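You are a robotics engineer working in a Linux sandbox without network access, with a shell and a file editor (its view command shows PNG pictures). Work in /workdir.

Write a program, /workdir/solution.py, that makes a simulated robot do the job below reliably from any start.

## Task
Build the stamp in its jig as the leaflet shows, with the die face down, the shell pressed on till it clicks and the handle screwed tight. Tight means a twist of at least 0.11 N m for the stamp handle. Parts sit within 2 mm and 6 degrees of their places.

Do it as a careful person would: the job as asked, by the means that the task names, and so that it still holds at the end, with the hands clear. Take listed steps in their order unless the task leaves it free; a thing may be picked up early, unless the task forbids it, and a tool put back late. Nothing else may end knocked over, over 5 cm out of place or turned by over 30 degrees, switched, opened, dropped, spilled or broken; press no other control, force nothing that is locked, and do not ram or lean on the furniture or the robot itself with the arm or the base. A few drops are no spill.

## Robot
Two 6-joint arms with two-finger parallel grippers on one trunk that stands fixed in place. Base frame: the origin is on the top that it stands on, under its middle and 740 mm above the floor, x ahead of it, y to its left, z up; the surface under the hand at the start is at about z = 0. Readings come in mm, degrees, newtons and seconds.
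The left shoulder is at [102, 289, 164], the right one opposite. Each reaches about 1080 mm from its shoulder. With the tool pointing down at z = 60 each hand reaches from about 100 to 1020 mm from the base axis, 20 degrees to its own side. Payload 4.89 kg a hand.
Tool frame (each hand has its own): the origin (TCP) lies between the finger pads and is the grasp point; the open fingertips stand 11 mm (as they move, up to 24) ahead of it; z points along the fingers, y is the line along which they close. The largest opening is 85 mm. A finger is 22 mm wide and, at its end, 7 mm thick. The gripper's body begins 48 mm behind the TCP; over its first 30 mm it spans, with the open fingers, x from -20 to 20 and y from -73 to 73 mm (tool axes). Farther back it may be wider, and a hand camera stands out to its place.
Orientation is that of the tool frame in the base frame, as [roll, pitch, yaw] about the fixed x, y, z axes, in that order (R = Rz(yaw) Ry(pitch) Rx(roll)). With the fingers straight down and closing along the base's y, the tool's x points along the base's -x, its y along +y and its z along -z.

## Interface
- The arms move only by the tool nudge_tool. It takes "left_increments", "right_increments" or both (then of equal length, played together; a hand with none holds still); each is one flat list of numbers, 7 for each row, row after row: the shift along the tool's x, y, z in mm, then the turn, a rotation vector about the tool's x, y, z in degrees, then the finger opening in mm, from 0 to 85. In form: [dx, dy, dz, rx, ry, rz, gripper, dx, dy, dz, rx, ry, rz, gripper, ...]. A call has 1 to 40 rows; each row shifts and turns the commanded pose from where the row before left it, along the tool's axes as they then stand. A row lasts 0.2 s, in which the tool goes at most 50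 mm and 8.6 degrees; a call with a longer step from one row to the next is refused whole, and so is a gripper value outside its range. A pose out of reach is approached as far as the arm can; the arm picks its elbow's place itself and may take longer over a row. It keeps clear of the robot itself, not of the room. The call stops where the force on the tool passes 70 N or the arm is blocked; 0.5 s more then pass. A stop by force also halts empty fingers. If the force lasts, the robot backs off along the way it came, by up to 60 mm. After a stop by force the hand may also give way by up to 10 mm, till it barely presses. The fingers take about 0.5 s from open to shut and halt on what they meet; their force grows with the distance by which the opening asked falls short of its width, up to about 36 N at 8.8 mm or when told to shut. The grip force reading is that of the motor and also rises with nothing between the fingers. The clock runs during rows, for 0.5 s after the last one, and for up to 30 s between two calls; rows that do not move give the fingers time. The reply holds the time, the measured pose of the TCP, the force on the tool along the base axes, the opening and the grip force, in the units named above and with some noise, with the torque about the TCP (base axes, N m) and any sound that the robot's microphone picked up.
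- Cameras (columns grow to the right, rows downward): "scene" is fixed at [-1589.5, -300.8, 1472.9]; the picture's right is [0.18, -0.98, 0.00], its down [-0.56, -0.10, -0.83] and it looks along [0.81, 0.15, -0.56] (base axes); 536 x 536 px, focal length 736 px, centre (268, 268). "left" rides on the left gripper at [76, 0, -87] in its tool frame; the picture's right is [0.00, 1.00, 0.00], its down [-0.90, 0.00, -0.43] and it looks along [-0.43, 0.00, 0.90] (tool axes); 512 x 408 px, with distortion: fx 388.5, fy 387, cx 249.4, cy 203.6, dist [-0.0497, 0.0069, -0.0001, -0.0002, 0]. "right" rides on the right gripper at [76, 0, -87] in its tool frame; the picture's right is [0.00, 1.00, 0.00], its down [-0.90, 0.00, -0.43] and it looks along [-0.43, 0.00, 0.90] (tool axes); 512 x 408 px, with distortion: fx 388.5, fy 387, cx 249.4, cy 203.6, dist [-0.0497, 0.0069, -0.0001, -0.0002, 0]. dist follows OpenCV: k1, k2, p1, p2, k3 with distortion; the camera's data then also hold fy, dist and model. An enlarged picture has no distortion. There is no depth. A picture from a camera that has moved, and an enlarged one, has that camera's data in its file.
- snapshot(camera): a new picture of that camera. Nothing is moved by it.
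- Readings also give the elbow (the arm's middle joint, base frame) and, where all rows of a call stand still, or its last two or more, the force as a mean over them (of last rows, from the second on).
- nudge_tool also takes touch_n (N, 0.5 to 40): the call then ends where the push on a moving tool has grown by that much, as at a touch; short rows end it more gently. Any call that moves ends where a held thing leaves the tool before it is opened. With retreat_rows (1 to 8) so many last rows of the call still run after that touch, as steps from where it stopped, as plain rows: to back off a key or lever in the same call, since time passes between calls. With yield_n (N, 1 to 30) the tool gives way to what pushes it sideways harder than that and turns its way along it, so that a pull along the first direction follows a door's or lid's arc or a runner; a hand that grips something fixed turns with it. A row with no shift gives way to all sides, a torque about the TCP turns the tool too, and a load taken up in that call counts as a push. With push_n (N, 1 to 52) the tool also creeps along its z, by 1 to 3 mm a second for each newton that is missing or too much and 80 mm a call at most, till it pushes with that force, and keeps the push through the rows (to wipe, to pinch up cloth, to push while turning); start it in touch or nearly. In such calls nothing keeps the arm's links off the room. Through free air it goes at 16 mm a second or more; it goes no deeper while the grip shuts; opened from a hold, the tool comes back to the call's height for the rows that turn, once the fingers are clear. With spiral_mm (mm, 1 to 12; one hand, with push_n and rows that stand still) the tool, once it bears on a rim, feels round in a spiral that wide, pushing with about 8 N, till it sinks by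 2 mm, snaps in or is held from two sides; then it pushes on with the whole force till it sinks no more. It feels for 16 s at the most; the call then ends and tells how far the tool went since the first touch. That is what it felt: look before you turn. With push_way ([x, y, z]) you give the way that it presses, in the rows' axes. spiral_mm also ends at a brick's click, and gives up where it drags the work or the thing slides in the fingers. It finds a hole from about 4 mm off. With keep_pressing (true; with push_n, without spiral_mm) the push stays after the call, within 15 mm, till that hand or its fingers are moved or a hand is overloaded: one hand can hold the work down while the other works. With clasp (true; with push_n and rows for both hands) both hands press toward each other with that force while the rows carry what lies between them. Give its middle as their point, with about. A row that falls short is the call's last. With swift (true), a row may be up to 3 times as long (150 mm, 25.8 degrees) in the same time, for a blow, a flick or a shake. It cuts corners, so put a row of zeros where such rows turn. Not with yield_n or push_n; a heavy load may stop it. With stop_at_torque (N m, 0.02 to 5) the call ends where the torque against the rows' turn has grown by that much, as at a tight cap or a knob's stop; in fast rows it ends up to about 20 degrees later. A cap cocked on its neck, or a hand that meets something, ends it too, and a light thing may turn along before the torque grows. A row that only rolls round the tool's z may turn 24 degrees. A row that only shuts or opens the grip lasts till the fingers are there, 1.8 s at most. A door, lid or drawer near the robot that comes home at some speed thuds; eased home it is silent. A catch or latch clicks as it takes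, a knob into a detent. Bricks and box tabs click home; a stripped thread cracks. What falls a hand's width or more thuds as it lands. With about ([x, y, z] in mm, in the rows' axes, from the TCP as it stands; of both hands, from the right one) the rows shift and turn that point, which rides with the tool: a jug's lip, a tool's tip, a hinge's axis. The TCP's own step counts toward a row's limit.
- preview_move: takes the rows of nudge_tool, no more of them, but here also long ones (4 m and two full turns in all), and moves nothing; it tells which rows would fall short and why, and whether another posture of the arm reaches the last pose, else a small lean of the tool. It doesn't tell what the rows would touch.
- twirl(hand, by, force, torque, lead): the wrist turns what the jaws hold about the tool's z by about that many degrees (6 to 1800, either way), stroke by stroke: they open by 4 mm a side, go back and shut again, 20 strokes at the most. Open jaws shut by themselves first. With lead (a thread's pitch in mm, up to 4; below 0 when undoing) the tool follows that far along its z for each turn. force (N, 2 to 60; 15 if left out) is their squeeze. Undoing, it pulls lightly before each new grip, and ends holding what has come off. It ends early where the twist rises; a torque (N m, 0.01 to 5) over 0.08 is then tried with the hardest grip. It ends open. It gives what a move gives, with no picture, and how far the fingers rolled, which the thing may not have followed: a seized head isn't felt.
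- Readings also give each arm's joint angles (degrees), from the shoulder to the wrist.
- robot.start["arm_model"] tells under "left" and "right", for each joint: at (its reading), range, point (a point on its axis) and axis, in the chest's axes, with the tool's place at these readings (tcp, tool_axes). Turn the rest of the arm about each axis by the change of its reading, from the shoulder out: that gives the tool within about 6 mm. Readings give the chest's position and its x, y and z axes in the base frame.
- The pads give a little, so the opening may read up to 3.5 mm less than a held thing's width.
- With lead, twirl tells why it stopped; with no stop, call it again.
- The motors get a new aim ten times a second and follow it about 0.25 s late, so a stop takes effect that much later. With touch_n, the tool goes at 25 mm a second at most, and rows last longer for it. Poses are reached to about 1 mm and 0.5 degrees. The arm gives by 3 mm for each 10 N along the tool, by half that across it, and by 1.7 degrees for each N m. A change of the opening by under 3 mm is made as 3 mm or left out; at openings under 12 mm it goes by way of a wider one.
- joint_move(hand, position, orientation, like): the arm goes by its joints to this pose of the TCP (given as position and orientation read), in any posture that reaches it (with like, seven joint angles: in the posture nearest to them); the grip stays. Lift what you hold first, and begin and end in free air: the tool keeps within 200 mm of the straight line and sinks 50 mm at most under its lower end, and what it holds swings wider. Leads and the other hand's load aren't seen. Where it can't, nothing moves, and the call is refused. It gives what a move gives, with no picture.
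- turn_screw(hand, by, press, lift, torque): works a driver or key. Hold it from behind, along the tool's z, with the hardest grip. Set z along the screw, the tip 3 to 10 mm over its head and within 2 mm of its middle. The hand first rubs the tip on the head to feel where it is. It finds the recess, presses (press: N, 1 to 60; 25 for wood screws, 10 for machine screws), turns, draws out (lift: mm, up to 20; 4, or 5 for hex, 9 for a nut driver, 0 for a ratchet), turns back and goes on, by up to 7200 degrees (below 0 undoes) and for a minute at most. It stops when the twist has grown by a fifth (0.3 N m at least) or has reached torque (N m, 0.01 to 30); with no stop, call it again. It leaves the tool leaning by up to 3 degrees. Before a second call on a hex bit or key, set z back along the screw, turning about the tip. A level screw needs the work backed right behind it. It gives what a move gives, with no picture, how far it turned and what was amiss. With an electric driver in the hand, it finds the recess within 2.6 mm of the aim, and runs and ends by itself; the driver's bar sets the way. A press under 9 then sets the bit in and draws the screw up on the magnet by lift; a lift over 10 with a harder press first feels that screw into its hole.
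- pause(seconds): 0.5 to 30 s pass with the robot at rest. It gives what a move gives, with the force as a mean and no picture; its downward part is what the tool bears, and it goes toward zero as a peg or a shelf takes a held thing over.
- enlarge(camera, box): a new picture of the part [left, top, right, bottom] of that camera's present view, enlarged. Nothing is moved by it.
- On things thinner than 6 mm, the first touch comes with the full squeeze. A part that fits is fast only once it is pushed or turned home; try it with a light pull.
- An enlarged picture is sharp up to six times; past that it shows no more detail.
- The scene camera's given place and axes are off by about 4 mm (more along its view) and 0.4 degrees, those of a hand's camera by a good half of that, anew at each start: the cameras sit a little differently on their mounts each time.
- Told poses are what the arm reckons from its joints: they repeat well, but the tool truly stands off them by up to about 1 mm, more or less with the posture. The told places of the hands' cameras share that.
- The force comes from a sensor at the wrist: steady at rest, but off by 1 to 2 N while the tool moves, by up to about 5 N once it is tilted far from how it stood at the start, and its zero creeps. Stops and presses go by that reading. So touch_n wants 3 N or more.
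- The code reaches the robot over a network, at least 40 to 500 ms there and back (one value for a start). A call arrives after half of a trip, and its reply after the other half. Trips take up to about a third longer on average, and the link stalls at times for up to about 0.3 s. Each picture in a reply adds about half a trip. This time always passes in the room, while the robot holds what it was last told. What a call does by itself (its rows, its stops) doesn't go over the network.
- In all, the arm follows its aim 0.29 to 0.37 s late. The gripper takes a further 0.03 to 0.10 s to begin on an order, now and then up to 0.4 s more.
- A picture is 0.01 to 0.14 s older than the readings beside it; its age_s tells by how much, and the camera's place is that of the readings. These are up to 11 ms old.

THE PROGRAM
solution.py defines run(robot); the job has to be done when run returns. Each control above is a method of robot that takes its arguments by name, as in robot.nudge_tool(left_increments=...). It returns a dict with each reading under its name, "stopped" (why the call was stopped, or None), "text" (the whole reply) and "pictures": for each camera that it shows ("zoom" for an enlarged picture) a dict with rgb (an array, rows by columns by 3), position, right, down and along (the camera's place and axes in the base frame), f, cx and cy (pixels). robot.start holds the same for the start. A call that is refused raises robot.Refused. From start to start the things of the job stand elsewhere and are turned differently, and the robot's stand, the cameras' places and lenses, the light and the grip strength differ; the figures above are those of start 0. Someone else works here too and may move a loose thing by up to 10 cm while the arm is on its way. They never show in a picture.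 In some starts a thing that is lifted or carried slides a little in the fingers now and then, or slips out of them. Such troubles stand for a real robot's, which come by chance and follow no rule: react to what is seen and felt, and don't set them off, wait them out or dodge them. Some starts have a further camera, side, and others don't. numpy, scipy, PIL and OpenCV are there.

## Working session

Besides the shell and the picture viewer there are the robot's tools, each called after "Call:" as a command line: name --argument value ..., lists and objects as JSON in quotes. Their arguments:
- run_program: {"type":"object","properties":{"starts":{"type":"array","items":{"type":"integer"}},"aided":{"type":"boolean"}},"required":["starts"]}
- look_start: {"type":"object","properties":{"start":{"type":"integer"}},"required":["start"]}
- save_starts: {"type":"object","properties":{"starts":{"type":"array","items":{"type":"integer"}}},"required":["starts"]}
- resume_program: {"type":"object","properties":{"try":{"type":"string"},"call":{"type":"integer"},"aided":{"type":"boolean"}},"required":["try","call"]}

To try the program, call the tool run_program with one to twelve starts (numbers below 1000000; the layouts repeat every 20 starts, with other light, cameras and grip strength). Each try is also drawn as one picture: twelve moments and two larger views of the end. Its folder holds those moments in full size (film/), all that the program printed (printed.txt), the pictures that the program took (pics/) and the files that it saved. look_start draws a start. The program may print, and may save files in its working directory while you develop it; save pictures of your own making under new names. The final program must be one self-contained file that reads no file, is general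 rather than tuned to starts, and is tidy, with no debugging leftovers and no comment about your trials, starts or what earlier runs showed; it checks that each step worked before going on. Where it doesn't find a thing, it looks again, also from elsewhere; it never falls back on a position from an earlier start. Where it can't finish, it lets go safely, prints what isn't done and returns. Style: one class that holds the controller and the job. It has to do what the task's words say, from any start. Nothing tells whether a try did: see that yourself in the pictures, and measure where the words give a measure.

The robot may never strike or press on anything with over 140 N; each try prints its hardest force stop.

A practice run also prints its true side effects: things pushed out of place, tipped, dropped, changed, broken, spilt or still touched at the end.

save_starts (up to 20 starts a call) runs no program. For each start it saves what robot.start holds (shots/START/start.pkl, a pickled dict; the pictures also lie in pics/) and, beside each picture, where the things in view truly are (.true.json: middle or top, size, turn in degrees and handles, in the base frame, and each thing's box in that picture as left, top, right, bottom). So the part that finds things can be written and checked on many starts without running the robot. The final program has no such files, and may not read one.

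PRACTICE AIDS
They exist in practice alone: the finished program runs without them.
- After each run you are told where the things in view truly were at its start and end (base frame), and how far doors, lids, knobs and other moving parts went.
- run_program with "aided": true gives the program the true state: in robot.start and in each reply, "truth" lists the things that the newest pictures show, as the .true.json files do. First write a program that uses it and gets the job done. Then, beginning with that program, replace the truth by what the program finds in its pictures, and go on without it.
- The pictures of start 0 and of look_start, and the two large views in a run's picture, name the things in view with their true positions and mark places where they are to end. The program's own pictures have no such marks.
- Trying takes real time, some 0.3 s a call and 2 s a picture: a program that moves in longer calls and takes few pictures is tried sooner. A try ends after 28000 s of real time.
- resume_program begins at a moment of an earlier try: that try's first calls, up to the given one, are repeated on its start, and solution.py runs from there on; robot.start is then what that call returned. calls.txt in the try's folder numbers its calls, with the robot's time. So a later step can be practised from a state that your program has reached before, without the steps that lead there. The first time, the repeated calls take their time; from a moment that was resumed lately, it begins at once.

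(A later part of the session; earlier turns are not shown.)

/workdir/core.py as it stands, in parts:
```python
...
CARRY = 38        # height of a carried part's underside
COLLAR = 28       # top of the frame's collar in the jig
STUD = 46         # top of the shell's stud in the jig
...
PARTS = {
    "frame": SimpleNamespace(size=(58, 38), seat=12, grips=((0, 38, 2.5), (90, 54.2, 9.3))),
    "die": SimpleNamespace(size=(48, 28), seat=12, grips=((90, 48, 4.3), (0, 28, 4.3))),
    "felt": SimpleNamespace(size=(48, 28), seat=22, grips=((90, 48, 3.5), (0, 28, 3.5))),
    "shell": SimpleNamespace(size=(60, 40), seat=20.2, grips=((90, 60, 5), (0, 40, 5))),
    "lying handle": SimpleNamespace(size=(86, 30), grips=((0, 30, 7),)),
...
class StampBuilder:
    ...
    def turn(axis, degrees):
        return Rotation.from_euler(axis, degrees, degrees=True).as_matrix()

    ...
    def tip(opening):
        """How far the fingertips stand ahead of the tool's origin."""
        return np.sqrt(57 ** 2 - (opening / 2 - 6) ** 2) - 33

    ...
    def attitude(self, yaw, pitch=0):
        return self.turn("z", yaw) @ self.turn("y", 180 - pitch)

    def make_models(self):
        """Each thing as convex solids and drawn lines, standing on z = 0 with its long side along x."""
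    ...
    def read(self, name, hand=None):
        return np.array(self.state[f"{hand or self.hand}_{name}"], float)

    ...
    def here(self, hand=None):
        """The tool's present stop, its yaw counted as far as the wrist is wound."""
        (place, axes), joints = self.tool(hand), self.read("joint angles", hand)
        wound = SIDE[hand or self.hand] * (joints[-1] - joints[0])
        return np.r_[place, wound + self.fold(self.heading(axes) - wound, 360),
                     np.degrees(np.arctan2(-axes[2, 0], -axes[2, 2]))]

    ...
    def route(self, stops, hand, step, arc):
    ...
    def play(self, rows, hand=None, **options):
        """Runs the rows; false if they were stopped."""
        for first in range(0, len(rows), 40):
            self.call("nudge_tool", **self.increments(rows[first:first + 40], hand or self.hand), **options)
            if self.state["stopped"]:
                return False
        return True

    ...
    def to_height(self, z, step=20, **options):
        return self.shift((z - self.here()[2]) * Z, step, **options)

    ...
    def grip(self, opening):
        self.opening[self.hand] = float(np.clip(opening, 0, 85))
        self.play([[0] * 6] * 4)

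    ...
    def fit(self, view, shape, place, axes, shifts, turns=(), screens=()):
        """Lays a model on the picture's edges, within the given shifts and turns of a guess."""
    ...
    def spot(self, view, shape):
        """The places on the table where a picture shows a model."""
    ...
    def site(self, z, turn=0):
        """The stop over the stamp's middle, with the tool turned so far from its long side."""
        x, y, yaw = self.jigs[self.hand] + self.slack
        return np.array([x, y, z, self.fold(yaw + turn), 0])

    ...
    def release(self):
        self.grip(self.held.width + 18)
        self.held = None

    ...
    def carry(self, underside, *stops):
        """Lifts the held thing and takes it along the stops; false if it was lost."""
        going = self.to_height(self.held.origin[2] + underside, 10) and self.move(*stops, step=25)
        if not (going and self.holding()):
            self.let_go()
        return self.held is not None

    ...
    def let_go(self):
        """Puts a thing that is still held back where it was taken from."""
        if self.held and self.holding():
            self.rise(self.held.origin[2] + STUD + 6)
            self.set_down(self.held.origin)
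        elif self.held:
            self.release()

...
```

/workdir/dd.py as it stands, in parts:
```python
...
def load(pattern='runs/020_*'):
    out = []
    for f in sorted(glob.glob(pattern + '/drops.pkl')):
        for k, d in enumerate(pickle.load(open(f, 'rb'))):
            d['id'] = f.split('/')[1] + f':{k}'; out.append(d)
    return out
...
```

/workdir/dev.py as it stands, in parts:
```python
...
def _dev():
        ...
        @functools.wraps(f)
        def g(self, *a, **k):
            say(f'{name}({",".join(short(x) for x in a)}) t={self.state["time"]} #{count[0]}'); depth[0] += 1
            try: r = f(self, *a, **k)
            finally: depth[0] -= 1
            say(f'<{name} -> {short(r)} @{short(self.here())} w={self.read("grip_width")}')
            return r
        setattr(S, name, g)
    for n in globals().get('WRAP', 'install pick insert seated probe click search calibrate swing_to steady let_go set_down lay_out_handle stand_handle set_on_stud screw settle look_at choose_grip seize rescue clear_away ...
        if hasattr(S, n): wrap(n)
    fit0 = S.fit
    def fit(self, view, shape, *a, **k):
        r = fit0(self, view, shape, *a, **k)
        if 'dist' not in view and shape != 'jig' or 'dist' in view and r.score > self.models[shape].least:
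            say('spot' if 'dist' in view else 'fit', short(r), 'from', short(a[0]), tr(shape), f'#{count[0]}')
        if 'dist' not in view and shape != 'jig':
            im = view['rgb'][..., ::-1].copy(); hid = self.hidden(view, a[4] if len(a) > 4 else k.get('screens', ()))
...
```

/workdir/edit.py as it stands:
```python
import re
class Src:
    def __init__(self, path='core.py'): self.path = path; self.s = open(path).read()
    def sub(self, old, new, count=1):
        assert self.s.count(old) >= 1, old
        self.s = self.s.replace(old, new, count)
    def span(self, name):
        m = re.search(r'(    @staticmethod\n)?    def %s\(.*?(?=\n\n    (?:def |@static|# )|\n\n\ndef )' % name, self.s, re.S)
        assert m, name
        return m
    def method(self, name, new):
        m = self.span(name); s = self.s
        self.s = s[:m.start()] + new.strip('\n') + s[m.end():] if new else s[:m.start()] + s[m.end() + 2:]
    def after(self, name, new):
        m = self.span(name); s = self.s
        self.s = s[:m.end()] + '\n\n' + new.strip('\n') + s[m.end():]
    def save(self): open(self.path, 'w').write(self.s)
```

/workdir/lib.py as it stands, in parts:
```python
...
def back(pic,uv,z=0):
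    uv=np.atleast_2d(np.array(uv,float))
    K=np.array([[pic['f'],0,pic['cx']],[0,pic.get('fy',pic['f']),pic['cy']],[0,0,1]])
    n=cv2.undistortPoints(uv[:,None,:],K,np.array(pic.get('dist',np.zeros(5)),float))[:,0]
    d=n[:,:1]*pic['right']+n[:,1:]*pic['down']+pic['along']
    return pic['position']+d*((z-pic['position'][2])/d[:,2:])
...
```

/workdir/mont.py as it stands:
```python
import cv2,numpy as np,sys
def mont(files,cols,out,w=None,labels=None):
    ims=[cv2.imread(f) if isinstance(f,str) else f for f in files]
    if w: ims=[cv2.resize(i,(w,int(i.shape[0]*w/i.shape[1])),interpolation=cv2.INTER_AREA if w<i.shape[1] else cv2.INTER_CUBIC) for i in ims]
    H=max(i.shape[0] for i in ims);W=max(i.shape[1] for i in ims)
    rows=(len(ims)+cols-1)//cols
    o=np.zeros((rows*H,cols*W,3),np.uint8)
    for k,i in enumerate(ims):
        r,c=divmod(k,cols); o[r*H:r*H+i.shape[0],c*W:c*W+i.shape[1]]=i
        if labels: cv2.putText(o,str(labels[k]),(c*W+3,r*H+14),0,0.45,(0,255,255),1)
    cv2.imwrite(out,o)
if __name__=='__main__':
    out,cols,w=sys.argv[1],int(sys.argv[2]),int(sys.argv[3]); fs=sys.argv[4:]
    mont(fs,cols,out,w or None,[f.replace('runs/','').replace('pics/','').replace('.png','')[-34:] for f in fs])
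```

View /tmp/m.png

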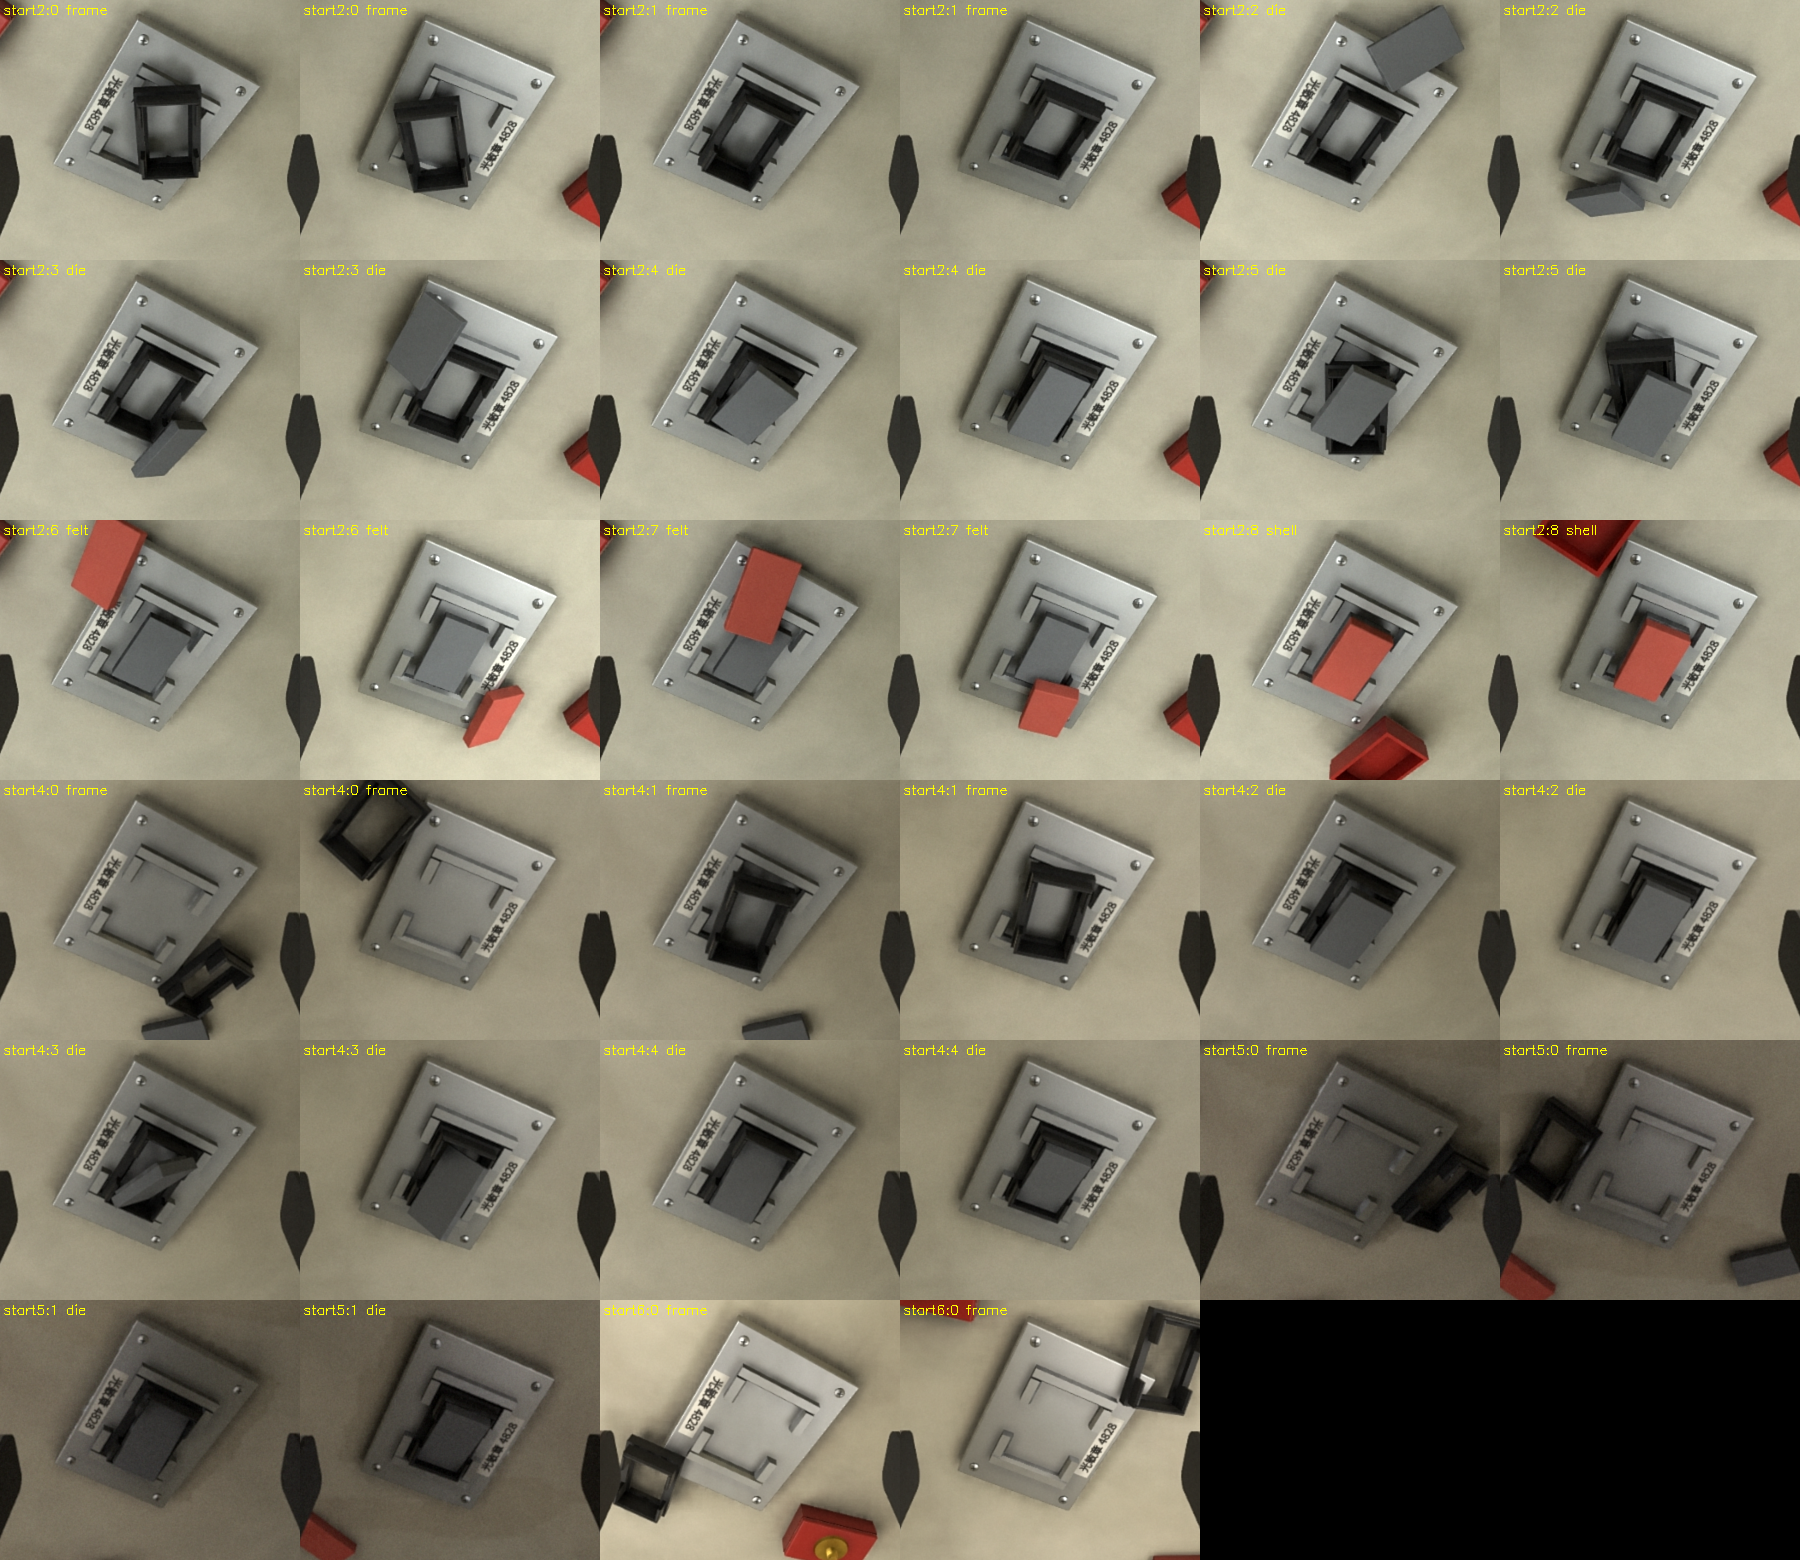

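```bash
cd /workdir && grep -l x /dev/null; for r in 017_start2 017_start3 017_start4; do grep "standing handle place" runs/$r/log.txt | grep "^ *fit" | cut -c1-140; done; python3 mont.py /tmp/m.png 3 512 runs/017_start4/fit207.jpg runs/017_start4/fit231.jpg runs/017_start4/fit191.jpg runs/017_start4/fit215.jpg runs/017_start4/fit179.jpg runs/017_start4/fit163.jpg
```

```text
      fit <shape=standing handle place=[199.46,93.97,0] score=0.75 seen=1 yaw=8.81> from [199.57,93.57,0] true [199.0, 93.0, 28.0] y-80.0 t0
    fit <shape=standing handle place=[342.65,0.21,52.2] score=0.49 seen=0.65 yaw=0.3> from [340.96,0.2,52.2] true [340.0, -1.0, 80.0] y-79.0
  fit <shape=standing handle place=[198.24,92.77,0] score=0.9 seen=1 yaw=1.44> from [195,96,0] true [199.0, 93.0, 28.0] y-80.0 t0 #219
  fit <shape=standing handle place=[198.56,92.37,0] score=0.89 seen=1 yaw=-1.31> from [195,90,0] true [199.0, 93.0, 28.0] y-80.0 t0 #222
      fit <shape=standing handle place=[199.66,93.29,0] score=0.73 seen=1 yaw=-5.98> from [198.56,92.37,0] true [199.0, 93.0, 28.0] y-80.0 t
    fit <shape=standing handle place=[341.78,-0,51.8] score=0.48 seen=0.63 yaw=0> from [340.66,-0,51.8] true [339.0, -1.0, 80.0] y-80.0 t0 #
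  fit <shape=standing handle place=[198.47,92.81,0] score=0.88 seen=1 yaw=8.03> from [195,96,0] true [199.0, 93.0, 28.0] y-80.0 t0 #242
  fit <shape=standing handle place=[198.31,92.84,0] score=0.89 seen=1 yaw=-2.91> from [195,90,0] true [199.0, 93.0, 28.0] y-80.0 t0 #245
      fit <shape=standing handle place=[199.66,93.59,0] score=0.75 seen=1 yaw=8.72> from [198.31,92.84,0] true [199.0, 93.0, 28.0] y-80.0 t0
    fit <shape=standing handle place=[341.97,0.71,52.4] score=0.47 seen=0.65 yaw=0.3> from [340.56,0.71,52.4] true [340.0, 0.0, 81.0] y-80.0
  fit <shape=standing handle place=[197.94,93.86,0] score=0.9 seen=1 yaw=0.56> from [195,99,0] true [199.0, 94.0, 28.0] y-80.0 t0 #266
  fit <shape=standing handle place=[197.86,93.37,0] score=0.89 seen=1 yaw=-0.75> from [195,90,0] true [199.0, 94.0, 28.0] y-80.0 t0 #269
      fit <shape=standing handle place=[199.18,94.33,0] score=0.76 seen=1 yaw=-3.51> from [197.86,93.37,0] true [199.0, 94.0, 28.0] y-80.0 t
    fit <shape=standing handle place=[342.4,-0.1,51.91] score=0.5 seen=0.63 yaw=0.1> from [340.99,-0.11,51.9] true [340.0, -1.0, 80.0] y-79.
  fit <shape=standing handle place=[196.94,93.38,0] score=0.89 seen=1 yaw=7.05> from [195,96,0] true [197.0, 93.0, 28.0] y-80.0 t0 #292
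  fit <shape=standing handle place=[196.79,93.05,0] score=0.89 seen=1 yaw=3.03> from [195,90,0] true [197.0, 93.0, 28.0] y-80.0 t0 #295
      fit <shape=standing handle place=[197.98,93.96,0] score=0.74 seen=1 yaw=-4.49> from [196.79,93.05,0] true [197.0, 93.0, 28.0] y-80.0 t
    fit <shape=standing handle place=[342.16,0.2,51.8] score=0.48 seen=0.63 yaw=0.2> from [340.98,0.2,51.8] true [340.0, -1.0, 80.0] y-79.0 
  fit <shape=standing handle place=[196.3,93.66,0] score=0.9 seen=1 yaw=0.86> from [195,96,0] true [197.0, 93.0, 28.0] y-79.0 t0 #316
  fit <shape=standing handle place=[196.44,93.59,0] score=0.88 seen=1 yaw=4.14> from [195,90,0] true [197.0, 93.0, 28.0] y-79.0 t0 #319
      fit <shape=standing handle place=[198.08,94.05,0] score=0.73 seen=1 yaw=-4.75> from [196.44,93.59,0] true [197.0, 93.0, 28.0] y-79.0 t
    fit <shape=standing handle place=[341.99,0.41,51.4] score=0.49 seen=0.64 yaw=0.4> from [340.88,0.4,51.4] true [340.0, 0.0, 80.0] y-79.0 
  fit <shape=standing handle place=[196.36,93.61,0] score=0.89 seen=1 yaw=1.6> from [195,96,0] true [197.0, 94.0, 28.0] y-79.0 t0 #339
  fit <shape=standing handle place=[196.64,93.74,0] score=0.88 seen=1 yaw=2.4> from [195,90,0] true [197.0, 94.0, 28.0] y-79.0 t0 #342
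      fit <shape=standing handle place=[197.91,94.51,0] score=0.73 seen=1 yaw=3.81> from [196.64,93.74,0] true [197.0, 94.0, 28.0] y-79.0 t0
    fit <shape=standing handle place=[342.52,0.8,52.5] score=0.5 seen=0.64 yaw=-0> from [341.01,0.8,52.5] true [340.0, 0.0, 80.0] y-79.0 t0 
  fit <shape=standing handle place=[196.8,92.7,0] score=0.89 seen=1 yaw=-4.85> from [195,96,0] true [198.0, 93.0, 28.0] y-79.0 t0 #362
  fit <shape=standing handle place=[197.09,92.66,0] score=0.89 seen=1 yaw=8.16> from [195,90,0] true [198.0, 93.0, 28.0] y-79.0 t0 #365
      fit <shape=standing handle place=[197.96,93.83,0] score=0.74 seen=1 yaw=4.84> from [197.09,92.66,0] true [198.0, 93.0, 28.0] y-79.0 t0
    fit <shape=standing handle place=[342.02,0.4,52.5] score=0.47 seen=0.64 yaw=0.2> from [340.76,0.4,52.5] true [340.0, 0.0, 80.0] y-79.0 t
  fit <shape=standing handle place=[196.84,93.32,0] score=0.89 seen=1 yaw=8.42> from [195,96,0] true [198.0, 93.0, 28.0] y-80.0 t0 #387
  fit <shape=standing handle place=[196.71,93.35,0] score=0.87 seen=1 yaw=4.62> from [195,90,0] true [198.0, 93.0, 28.0] y-80.0 t0 #390
      fit <shape=standing handle place=[198.26,93.65,0] score=0.73 seen=1 yaw=-2.09> from [196.71,93.35,0] true [198.0, 93.0, 28.0] y-80.0 t
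    fit <shape=standing handle place=[341.9,0.3,52.31] score=0.49 seen=0.63 yaw=0.2> from [340.67,0.3,52.3] true [340.0, 0.0, 80.0] y-79.0 t
  fit <shape=standing handle place=[196.97,93.14,0] score=0.88 seen=1 yaw=9.02> from [195,96,0] true [198.0, 93.0, 28.0] y-79.0 t0 #412
  fit <shape=standing handle place=[197.55,93.06,0] score=0.89 seen=1 yaw=-1.01> from [195,90,0] true [198.0, 93.0, 28.0] y-79.0 t0 #415
      fit <shape=standing handle place=[198.38,93.95,0] score=0.73 seen=1 yaw=-4.9> from [197.55,93.06,0] true [198.0, 93.0, 28.0] y-79.0 t0
    fit <shape=standing handle place=[342.37,0.11,52.5] score=0.48 seen=0.64 yaw=0.2> from [340.88,0.1,52.5] true [340.0, 0.0, 81.0] y-79.0 
  fit <shape=standing handle place=[196.47,93.11,0] score=0.9 seen=1 yaw=1.39> from [195,96,0] true [197.0, 93.0, 28.0] y-79.0 t0 #436
  fit <shape=standing handle place=[196.78,92.91,0] score=0.88 seen=1 yaw=4.89> from [195,90,0] true [197.0, 93.0, 28.0] y-79.0 t0 #439
      fit <shape=standing handle place=[198.15,93.69,0] score=0.72 seen=1 yaw=2.85> from [196.78,92.91,0] true [197.0, 93.0, 28.0] y-79.0 t0
    fit <shape=standing handle place=[341.94,0,52.2] score=0.48 seen=0.65 yaw=0.2> from [340.75,-0,52.2] true [340.0, -1.0, 80.0] y-79.0 t0 
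  fit <shape=standing handle place=[196.62,93.14,0] score=0.89 seen=1 yaw=3.44> from [195,96,0] true [197.0, 93.0, 28.0] y-79.0 t0 #461
  fit <shape=standing handle place=[196.73,93.34,0] score=0.89 seen=1 yaw=5.05> from [195,90,0] true [197.0, 93.0, 28.0] y-79.0 t0 #464
      fit <shape=standing handle place=[198.1,94.21,0] score=0.75 seen=1 yaw=5.57> from [196.73,93.34,0] true [197.0, 93.0, 28.0] y-79.0 t0 
    fit <shape=standing handle place=[342.21,0.4,52.1] score=0.47 seen=0.65 yaw=0.1> from [340.8,0.4,52.1] true [340.0, 0.0, 80.0] y-79.0 t0
  fit <shape=standing handle place=[196.49,93.71,0] score=0.9 seen=1 yaw=0.66> from [195,96,0] true [197.0, 94.0, 28.0] y-79.0 t0 #489
  fit <shape=standing handle place=[196.8,93.87,0] score=0.89 seen=1 yaw=0.97> from [195,90,0] true [197.0, 94.0, 28.0] y-79.0 t0 #492
      fit <shape=standing handle place=[197.85,94.25,0] score=0.74 seen=1 yaw=11.23> from [196.8,93.87,0] true [197.0, 94.0, 28.0] y-79.0 t0
    fit <shape=standing handle place=[342.49,0.81,51.71] score=0.47 seen=0.64 yaw=0.2> from [341.26,0.8,51.7] true [340.0, 0.0, 80.0] y-79.0
  fit <shape=standing handle place=[196.4,94.53,0] score=0.88 seen=1 yaw=-4.35> from [195,99,0] true [197.0, 94.0, 28.0] y-79.0 t0 #513
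  fit <shape=standing handle place=[196,93.96,0] score=0.89 seen=1 yaw=-3.75> from [192,90,0] true [197.0, 94.0, 28.0] y-79.0 t0 #516
      fit <shape=standing handle place=[197.3,94.83,0] score=0.75 seen=1 yaw=-6.55> from [196,93.96,0] true [197.0, 94.0, 28.0] y-79.0 t0 #5
    fit <shape=standing handle place=[342.56,0.31,51.8] score=0.48 seen=0.65 yaw=0.4> from [341.11,0.3,51.8] true [340.0, 0.0, 80.0] y-79.0 
      fit <shape=standing handle place=[140.35,-92.83,0] score=0.8 seen=1 yaw=8.8> from [140.48,-92.9,0] true [140.0, -93.0, 28.0] y101.0 t0
    fit <shape=standing handle place=[241.43,-50.4,52.2] score=0.51 seen=0.61 yaw=-0.1> from [240.24,-50.4,52.2] true [241.0, -50.0, 80.0] y
  fit <shape=standing handle place=[138.6,-94.68,0] score=0.88 seen=1 yaw=-4.24> from [132,-99,0] true [140.0, -93.0, 28.0] y101.0 t0 #219
  fit <shape=standing handle place=[139.66,-94.64,0] score=0.88 seen=1 yaw=-3.75> from [135,-90,0] true [140.0, -93.0, 28.0] y101.0 t0 #222
      fit <shape=standing handle place=[140.17,-93.48,0] score=0.79 seen=1 yaw=-9.52> from [139.66,-94.64,0] true [140.0, -93.0, 28.0] y101.
    fit <shape=standing handle place=[241.34,-50.2,52.6] score=0.5 seen=0.61 yaw=0> from [240.27,-50.2,52.6] true [240.0, -50.0, 81.0] y101.
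  fit <shape=standing handle place=[139.57,-94.6,0] score=0.89 seen=1 yaw=-1.7> from [135,-99,0] true [141.0, -93.0, 28.0] y101.0 t0 #242
  fit <shape=standing handle place=[140.2,-94.8,0] score=0.89 seen=1 yaw=-2.7> from [135,-90,0] true [141.0, -93.0, 28.0] y101.0 t0 #245
      fit <shape=standing handle place=[141.26,-93.45,0] score=0.78 seen=1 yaw=0.22> from [140.2,-94.8,0] true [141.0, -93.0, 28.0] y101.0 t
    fit <shape=standing handle place=[241.14,-50.2,52.3] score=0.44 seen=0.62 yaw=0.2> from [240.45,-50.2,52.3] true [240.0, -50.0, 80.0] y1
  fit <shape=standing handle place=[139.77,-93.9,0] score=0.89 seen=1 yaw=-2.35> from [135,-96,0] true [141.0, -93.0, 28.0] y101.0 t0 #265
  fit <shape=standing handle place=[140.15,-94.66,0] score=0.9 seen=1 yaw=-5.46> from [135,-90,0] true [141.0, -93.0, 28.0] y101.0 t0 #268
      fit <shape=standing handle place=[140.74,-93.42,0] score=0.79 seen=1 yaw=-11.27> from [140.15,-94.66,0] true [141.0, -93.0, 28.0] y101
    fit <shape=standing handle place=[241.58,-50.31,51.9] score=0.46 seen=0.63 yaw=-0.1> from [240.23,-50.31,51.91] true [240.0, -50.0, 80.0
  fit <shape=standing handle place=[139.74,-94.93,0] score=0.89 seen=1 yaw=-2.83> from [135,-99,0] true [141.0, -94.0, 28.0] y101.0 t0 #290
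  fit <shape=standing handle place=[140.3,-94.17,0] score=0.89 seen=1 yaw=-2.76> from [135,-90,0] true [141.0, -94.0, 28.0] y101.0 t0 #293
      fit <shape=standing handle place=[140.8,-93.28,0] score=0.79 seen=1 yaw=-8.39> from [140.3,-94.17,0] true [141.0, -94.0, 28.0] y101.0 
    fit <shape=standing handle place=[241.22,-50.1,51.7] score=0.51 seen=0.62 yaw=-0.1> from [240.19,-50.1,51.7] true [240.0, -50.0, 80.0] y
  fit <shape=standing handle place=[139.83,-95.29,0] score=0.88 seen=1 yaw=-4.17> from [135,-99,0] true [141.0, -94.0, 28.0] y101.0 t0 #313
  fit <shape=standing handle place=[140.2,-95.16,0] score=0.89 seen=1 yaw=-3.63> from [135,-90,0] true [141.0, -94.0, 28.0] y101.0 t0 #316
      fit <shape=standing handle place=[140.94,-94.19,0] score=0.79 seen=1 yaw=-7.39> from [140.2,-95.16,0] true [141.0, -94.0, 28.0] y101.0
    fit <shape=standing handle place=[241.84,-50.1,52.1] score=0.46 seen=0.63 yaw=0.1> from [240.76,-50.1,52.1] true [240.0, -50.0, 80.0] y1
  fit <shape=standing handle place=[139.27,-95.91,0] score=0.89 seen=1 yaw=2.19> from [135,-99,0] true [141.0, -95.0, 28.0] y101.0 t0 #340
  fit <shape=standing handle place=[140.2,-95.63,0] score=0.89 seen=1 yaw=3.53> from [135,-93,0] true [141.0, -95.0, 28.0] y101.0 t0 #343
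      fit <shape=standing handle place=[141.17,-94.64,0] score=0.78 seen=1 yaw=0.43> from [140.2,-95.63,0] true [141.0, -95.0, 28.0] y101.0 
    fit <shape=standing handle place=[240.85,-50.3,51.8] score=0.51 seen=0.62 yaw=-0.2> from [240.47,-50.3,51.8] true [240.0, -50.0, 80.0] y
      fit <shape=standing handle place=[195.21,96.82,0] score=0.16 seen=1 yaw=7.18> from [200.5,93.77,0] true [209.0, 84.0, 14.0] y-166.0 t8
      fit <shape=standing handle place=[199.93,93.17,0] score=0.77 seen=1 yaw=-2.89> from [199.82,93.78,0] true [200.0, 93.0, 28.0] y80.0 t0
    fit <shape=standing handle place=[341.38,50.8,52.1] score=0.5 seen=0.64 yaw=0.2> from [339.93,50.8,52.1] true [340.0, 51.0, 80.0] y80.0 
  fit <shape=standing handle place=[200.53,93.39,0] score=0.87 seen=1 yaw=1.88> from [198,96,0] true [201.0, 94.0, 28.0] y80.0 t0 #223
  fit <shape=standing handle place=[199.17,93.76,0] score=0.86 seen=1 yaw=-5.11> from [195,90,0] true [201.0, 94.0, 28.0] y80.0 t0 #226
      fit <shape=standing handle place=[200.69,94.44,0] score=0.77 seen=1 yaw=8.95> from [199.17,93.76,0] true [201.0, 94.0, 28.0] y80.0 t0 
    fit <shape=standing handle place=[340.68,50.19,52.5] score=0.51 seen=0.65 yaw=-0.1> from [339.88,50.19,52.5] true [340.0, 50.0, 80.0] y8
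```

View /tmp/m.png

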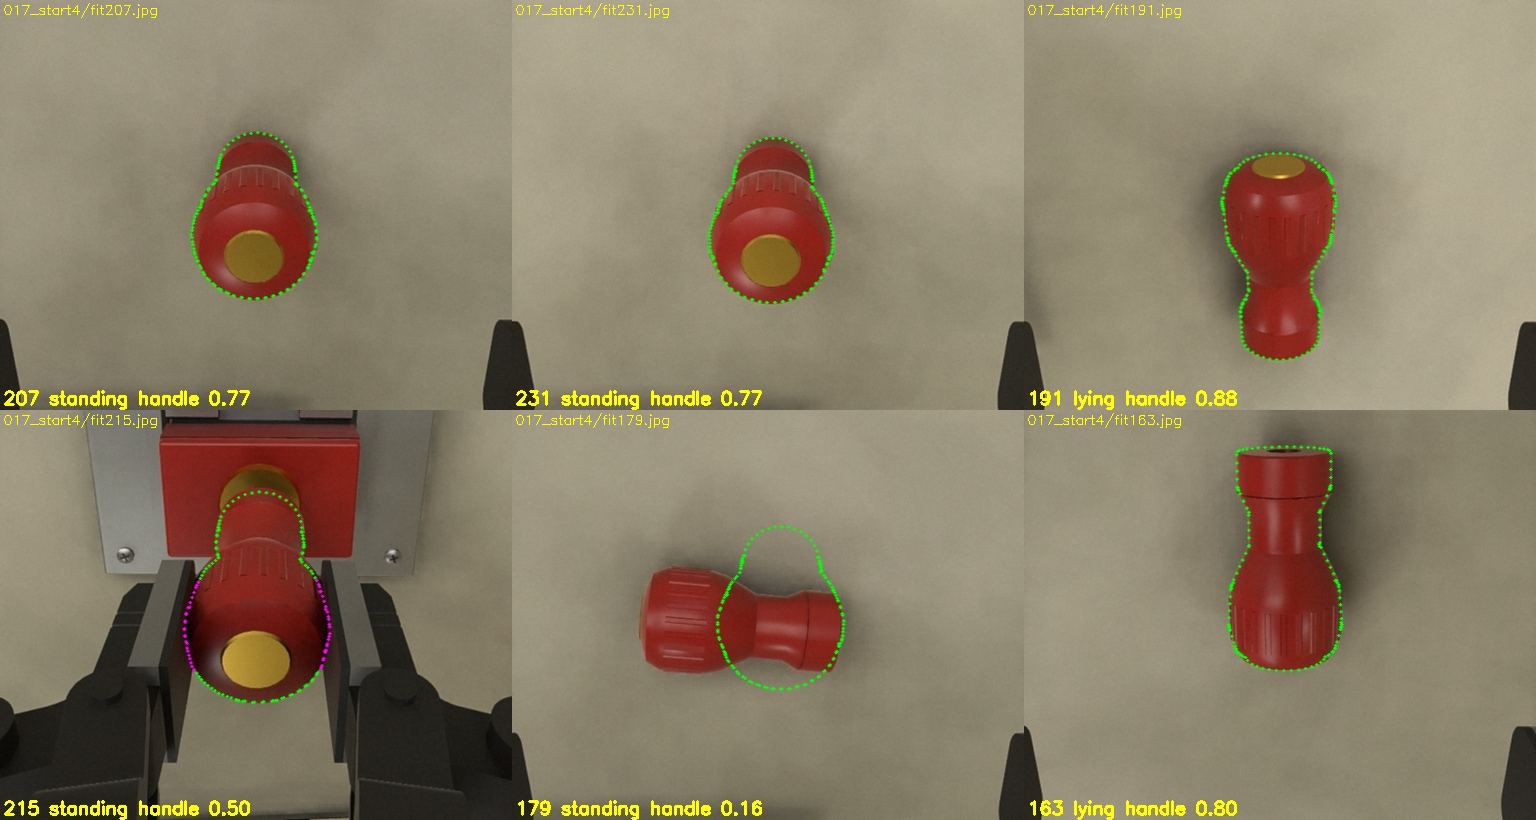

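```bash
cd /workdir && cat > t5.py <<'EOF'
import pickle, glob, numpy as np, core
from core import *
b = StampBuilder.__new__(StampBuilder); b.models = b.make_models(); b.spread = qmc.Sobol(4, seed=0).random(4096) * 2 - 1
S = []
for r in ('2', '3', '4'):
    got = {'standing handle': 0, 'lying handle': 0}
    for f in sorted(glob.glob(f'runs/017_start{r}/fit*.pkl')):
        v, s, a, k, t = pickle.load(open(f, 'rb'))
        if s in got and len(a[2]) == 2 and got[s] < 2:
            r0 = b.fit(v, s, *a)
            if r0.score > 0.6: got[s] += 1; S.append((v, s, r0.place, r0.axes, t['stamp handle']))
def ring(radius, z, count=20):
    angles = np.linspace(0, 2 * np.pi, count + 1)
    return np.c_[radius * np.cos(angles), radius * np.sin(angles), np.full(count + 1, z)]
def setp(p):
    rings = [ring(*step) for step in p[:-2].reshape(-1, 2)]
    handle = [np.r_[low, high] for low, high in zip(rings, rings[1:])]
    b.models['standing handle'].solids = handle
    b.models['lying handle'].solids = [(s - 43 * Z) @ b.turn("y", p[-2]).T + p[-1] * Z for s in handle]
def ev(p, show=False):
    setp(p); R = [b.fit(v, s, pl, ax, (3 * X, 3 * Y), [4 * Z] if s[0] == 'l' else []) for v, s, pl, ax, t in S]
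    if show:
        for r, x in zip(R, S): print(x[1], r.score.round(2), r.place.round(1), x[4]['centre'])
    return np.mean([r.score for r in R])
p = np.r_[np.ravel(((11.8, 0), (11.9, 9), (9.2, 15), (9.3, 24), (14.5, 35), (15.5, 46), (14, 52), (11.2, 55))), 85, 15.3]
best = ev(p, True); print(best)
for step in (0.5, 0.5, 0.3, 0.2):
    for i in range(len(p)):
        if i == 1: continue
        for sg in (1, -1):
            q = p.copy(); q[i] += sg * step * (2 if i % 2 and i < 16 else 1); e = ev(q)
            if e > best: best, p = e, q; break
    print(best, p.round(1))
ev(p, True)
EOF
time python3 t5.py
```

```text
lying handle 0.87 [ 213.7 -165.     0. ] [223.0, -155.0, 14.0]
lying handle 0.86 [200.   79.8   0. ] [200.0, 64.0, 14.0]
standing handle 0.77 [199.5  94.    0. ] [199.0, 93.0, 28.0]
standing handle 0.73 [199.7  93.3   0. ] [199.0, 93.0, 28.0]
lying handle 0.85 [  85.7 -253.7    0. ] [72.0, -261.0, 14.0]
lying handle 0.82 [140.8 -79.5   0. ] [141.0, -65.0, 14.0]
standing handle 0.81 [140.4 -92.8   0. ] [140.0, -93.0, 28.0]
standing handle 0.79 [140.2 -93.5   0. ] [140.0, -93.0, 28.0]
lying handle 0.81 [ 326.1 -258.9    0. ] [322.0, -245.0, 14.0]
lying handle 0.89 [207.4  69.7   0. ] [209.0, 84.0, 14.0]
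standing handle 0.77 [199.9  93.2   0. ] [200.0, 93.0, 28.0]
standing handle 0.77 [200.7  94.5   0. ] [201.0, 94.0, 28.0]
0.8120133040550938
0.8169482556339673 [11.8  0.  11.9 10.   9.2 15.   9.3 24.  14.5 34.  15.5 47.  14.  52.
 11.2 55.  85.5 14.8]
0.8183993866417438 [11.8  0.  11.9 10.   9.2 15.   9.3 24.  14.5 34.  15.5 47.  14.  52.
 11.7 55.  85.5 14.3]
0.8239070269771386 [11.8  0.  11.9 10.   9.2 15.   9.3 24.  14.5 34.6 15.5 47.  14.3 52.
 12.  55.  85.5 14. ]
0.8302462484996657 [11.8  0.  12.1 10.   9.2 15.   9.3 24.  14.5 34.6 15.5 47.  14.1 52.4
 12.2 55.  85.5 14. ]
lying handle 0.88 [ 214.3 -164.4    0. ] [223.0, -155.0, 14.0]
lying handle 0.87 [200.   78.9   0. ] [200.0, 64.0, 14.0]
standing handle 0.78 [199.2  94.    0. ] [199.0, 93.0, 28.0]
standing handle 0.79 [199.4  93.3   0. ] [199.0, 93.0, 28.0]
lying handle 0.86 [  85.8 -253.6    0. ] [72.0, -261.0, 14.0]
lying handle 0.84 [140.8 -79.5   0. ] [141.0, -65.0, 14.0]
standing handle 0.81 [140.1 -92.8   0. ] [140.0, -93.0, 28.0]
standing handle 0.81 [139.9 -93.5   0. ] [140.0, -93.0, 28.0]
lying handle 0.82 [ 326.2 -259.1    0. ] [322.0, -245.0, 14.0]
lying handle 0.89 [207.5  70.6   0. ] [209.0, 84.0, 14.0]
standing handle 0.79 [199.7  93.2   0. ] [200.0, 93.0, 28.0]
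standing handle 0.8 [200.4  94.5   0. ] [201.0, 94.0, 28.0]
real	0m43.361s
user	0m42.937s
sys	0m0.532s
```

```bash
cd /workdir && grep -n -A12 "stand_handle(.*t=2[0-9][0-9]" runs/017_start4/log.txt | cut -c1-420 | head -30
```

```text
189:stand_handle(103.6) t=282.1 #161
190-  look_at(<shape=lying handle place=[325.32,-259.71,0] score=0.88 seen=1 yaw=-76.4>,-76.4) t=282.1 #161
191-    fit <shape=lying handle place=[326.13,-258.88,0] score=0.8 seen=1 yaw=-76.04> from [325.32,-259.71,0] true [322.0, -245.0, 14.0] y172.0 t85 #163
192-  <look_at -> <shape=lying handle place=[326.13,-258.88,0] score=0.8 seen=1 yaw=-76.04> @[323.7,-259.3,94.7,-76.5,-0.1] w=84.8
193-  seize(<shape=lying handle place=[326.13,-258.88,0] score=0.8 seen=1 yaw=-76.04>,30) t=296.3 #166
194-  <seize -> True @[327.8,-265.7,29.4,103.78,25] w=29.1
195-  ! nudge_tool #169 None  [299.0, -188.6, 86.4] F [-0.8, -0.5, 2.4] w 29.7  SHORT 9.1, 145.4, 68.7, -55.8] right_elbow: [-137.9, -421.0, 539.9] right hand out of reach, approached as far as the arm can: row 7 (row 7: the arm would meet the robot's body; short by 14.0 mm and 7.0 deg
196-  set_down([200,80,51.5,-90,-60]) t=302.9 #169
197-    ! nudge_tool #171 stopped in row 9 (right hand): the force on the tool changed by as much as was asked; the commanded pose now l  [200.6, 79.9, 54.4] F [-1.7, -0.5, 4.7] w 29.7  
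198-  <set_down -> None @[200.5,79.9,54.4,-90,-60.1] w=48.4
199-<stand_handle -> None @[200.8,79,125.6,-0.3,-0.2] w=60.5
200-set_on_stud() t=321.4 #175
201-  pick(handle) t=321.4 #175
```

```bash
cd /workdir && python3 - <<'EOF'
from edit import Src
s = Src()
s.sub('''        rings = [ring(*step) for step in ((11.8, 0), (11.9, 9), (9.2, 15), (9.3, 24), (14.5, 35),
                                          (15.5, 46), (14, 52), (11.2, 55))]''',
'''        rings = [ring(*step) for step in ((11.8, 0), (12.1, 10), (9.2, 15), (9.3, 24), (14.5, 34.6),
                                          (15.5, 47), (14.1, 52.4), (12.2, 55))]''')
s.sub('self.turn("y", 85).T + 15.3 * Z', 'self.turn("y", 85).T + 15 * Z')
s.sub('return thing if thing.score > 0.7 else None', 'return thing if thing.score > 0.65 else None')
s.sub('CARRY = 38 ', 'CARRY = 35 ')
s.method('move', '''
    def move(self, *stops, hand=None, step=45):
        """Goes along the stops; false if the tool did not get to the last."""
        going = self.play(self.route(stops, hand, step, 7.5) + [[0] * 6] * 2, hand)
        return going and np.abs(self.here(hand) - stops[-1]).max() < 8
''')
s.method('insert', '''
    def insert(self, name, grip):
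        """Lowers a picked part into the jig and lets it go; where it jams, it is put back."""
        rest = self.held.origin[2]
        stop = self.site(rest + (WALLS if name == "frame" else COLLAR) + 4, grip.turn)
        if abs(stop[3]) > 80 and stop[3] * grip.yaw < 0:
            stop[3] += np.copysign(180, grip.yaw)
        stop[:2] -= (self.attitude(stop[3]) @ self.held.place)[:2]
        if self.carry(CARRY, np.r_[stop[:2], rest + CARRY, stop[3:]], stop) and self.settle(stop):
            if name in ("die", "felt"):
                goal, spare = COLLAR + 0.7 + self.tip(self.read("grip_width")), 1.5
            else:
                goal, spare = rest + PARTS[name].seat - 2, 5.5
            self.to_height(goal, 2, touch_n=5)
            if self.here()[2] < goal + spare:
                self.release()
        self.let_go()
''')
s.sub('COLLAR = 28 ', "WALLS = 18        # top of the jig's walls\nCOLLAR = 28 ")
s.method('settle', '''
    def settle(self, stop):
        """Brings the tool closely to a stop; the arm answers small corrections only after a detour."""
        for _ in range(8):
            miss = np.array(stop) - self.here()
            if np.linalg.norm(miss[:2]) < 0.4 and abs(miss[3]) < 0.5:
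                break
            aim = self.here() + miss * (0.6 if np.abs(miss).max() < 1 else 1)
            if not self.move(aim + (2, 2, 2, 1, 0), aim):
                return False
        return True
''')
s.sub('self.carry(STUD + 10, np.r_[spot[:2], 88, spot[3], 25], spot + (0, 0, 30, 0, 0))',
      'self.carry(STUD + 10, np.r_[stop[:2], 100, stop[3], 0], np.r_[spot[:2], 100, spot[3], 0], spot + (0, 0, 30, 0, 0))')
s.save()
EOF
sed -i "s/'install pick insert seated probe click search calibrate swing_to steady let_go set_down lay_out_handle stand_handle set_on_stud screw settle look_at choose_grip seize rescue clear_away turn_over twist_held'/'install pick insert seated probe click search calibrate swing_to carry let_go set_down lay_out_handle stand_handle set_on_stud screw tighten settle look_at choose_grip seize rescue locate clear_away turn_over twist_held'/" dev.py
cat core.py dev.py > solution.py; python3 -c "import solution"
```

```text
(no output)
```

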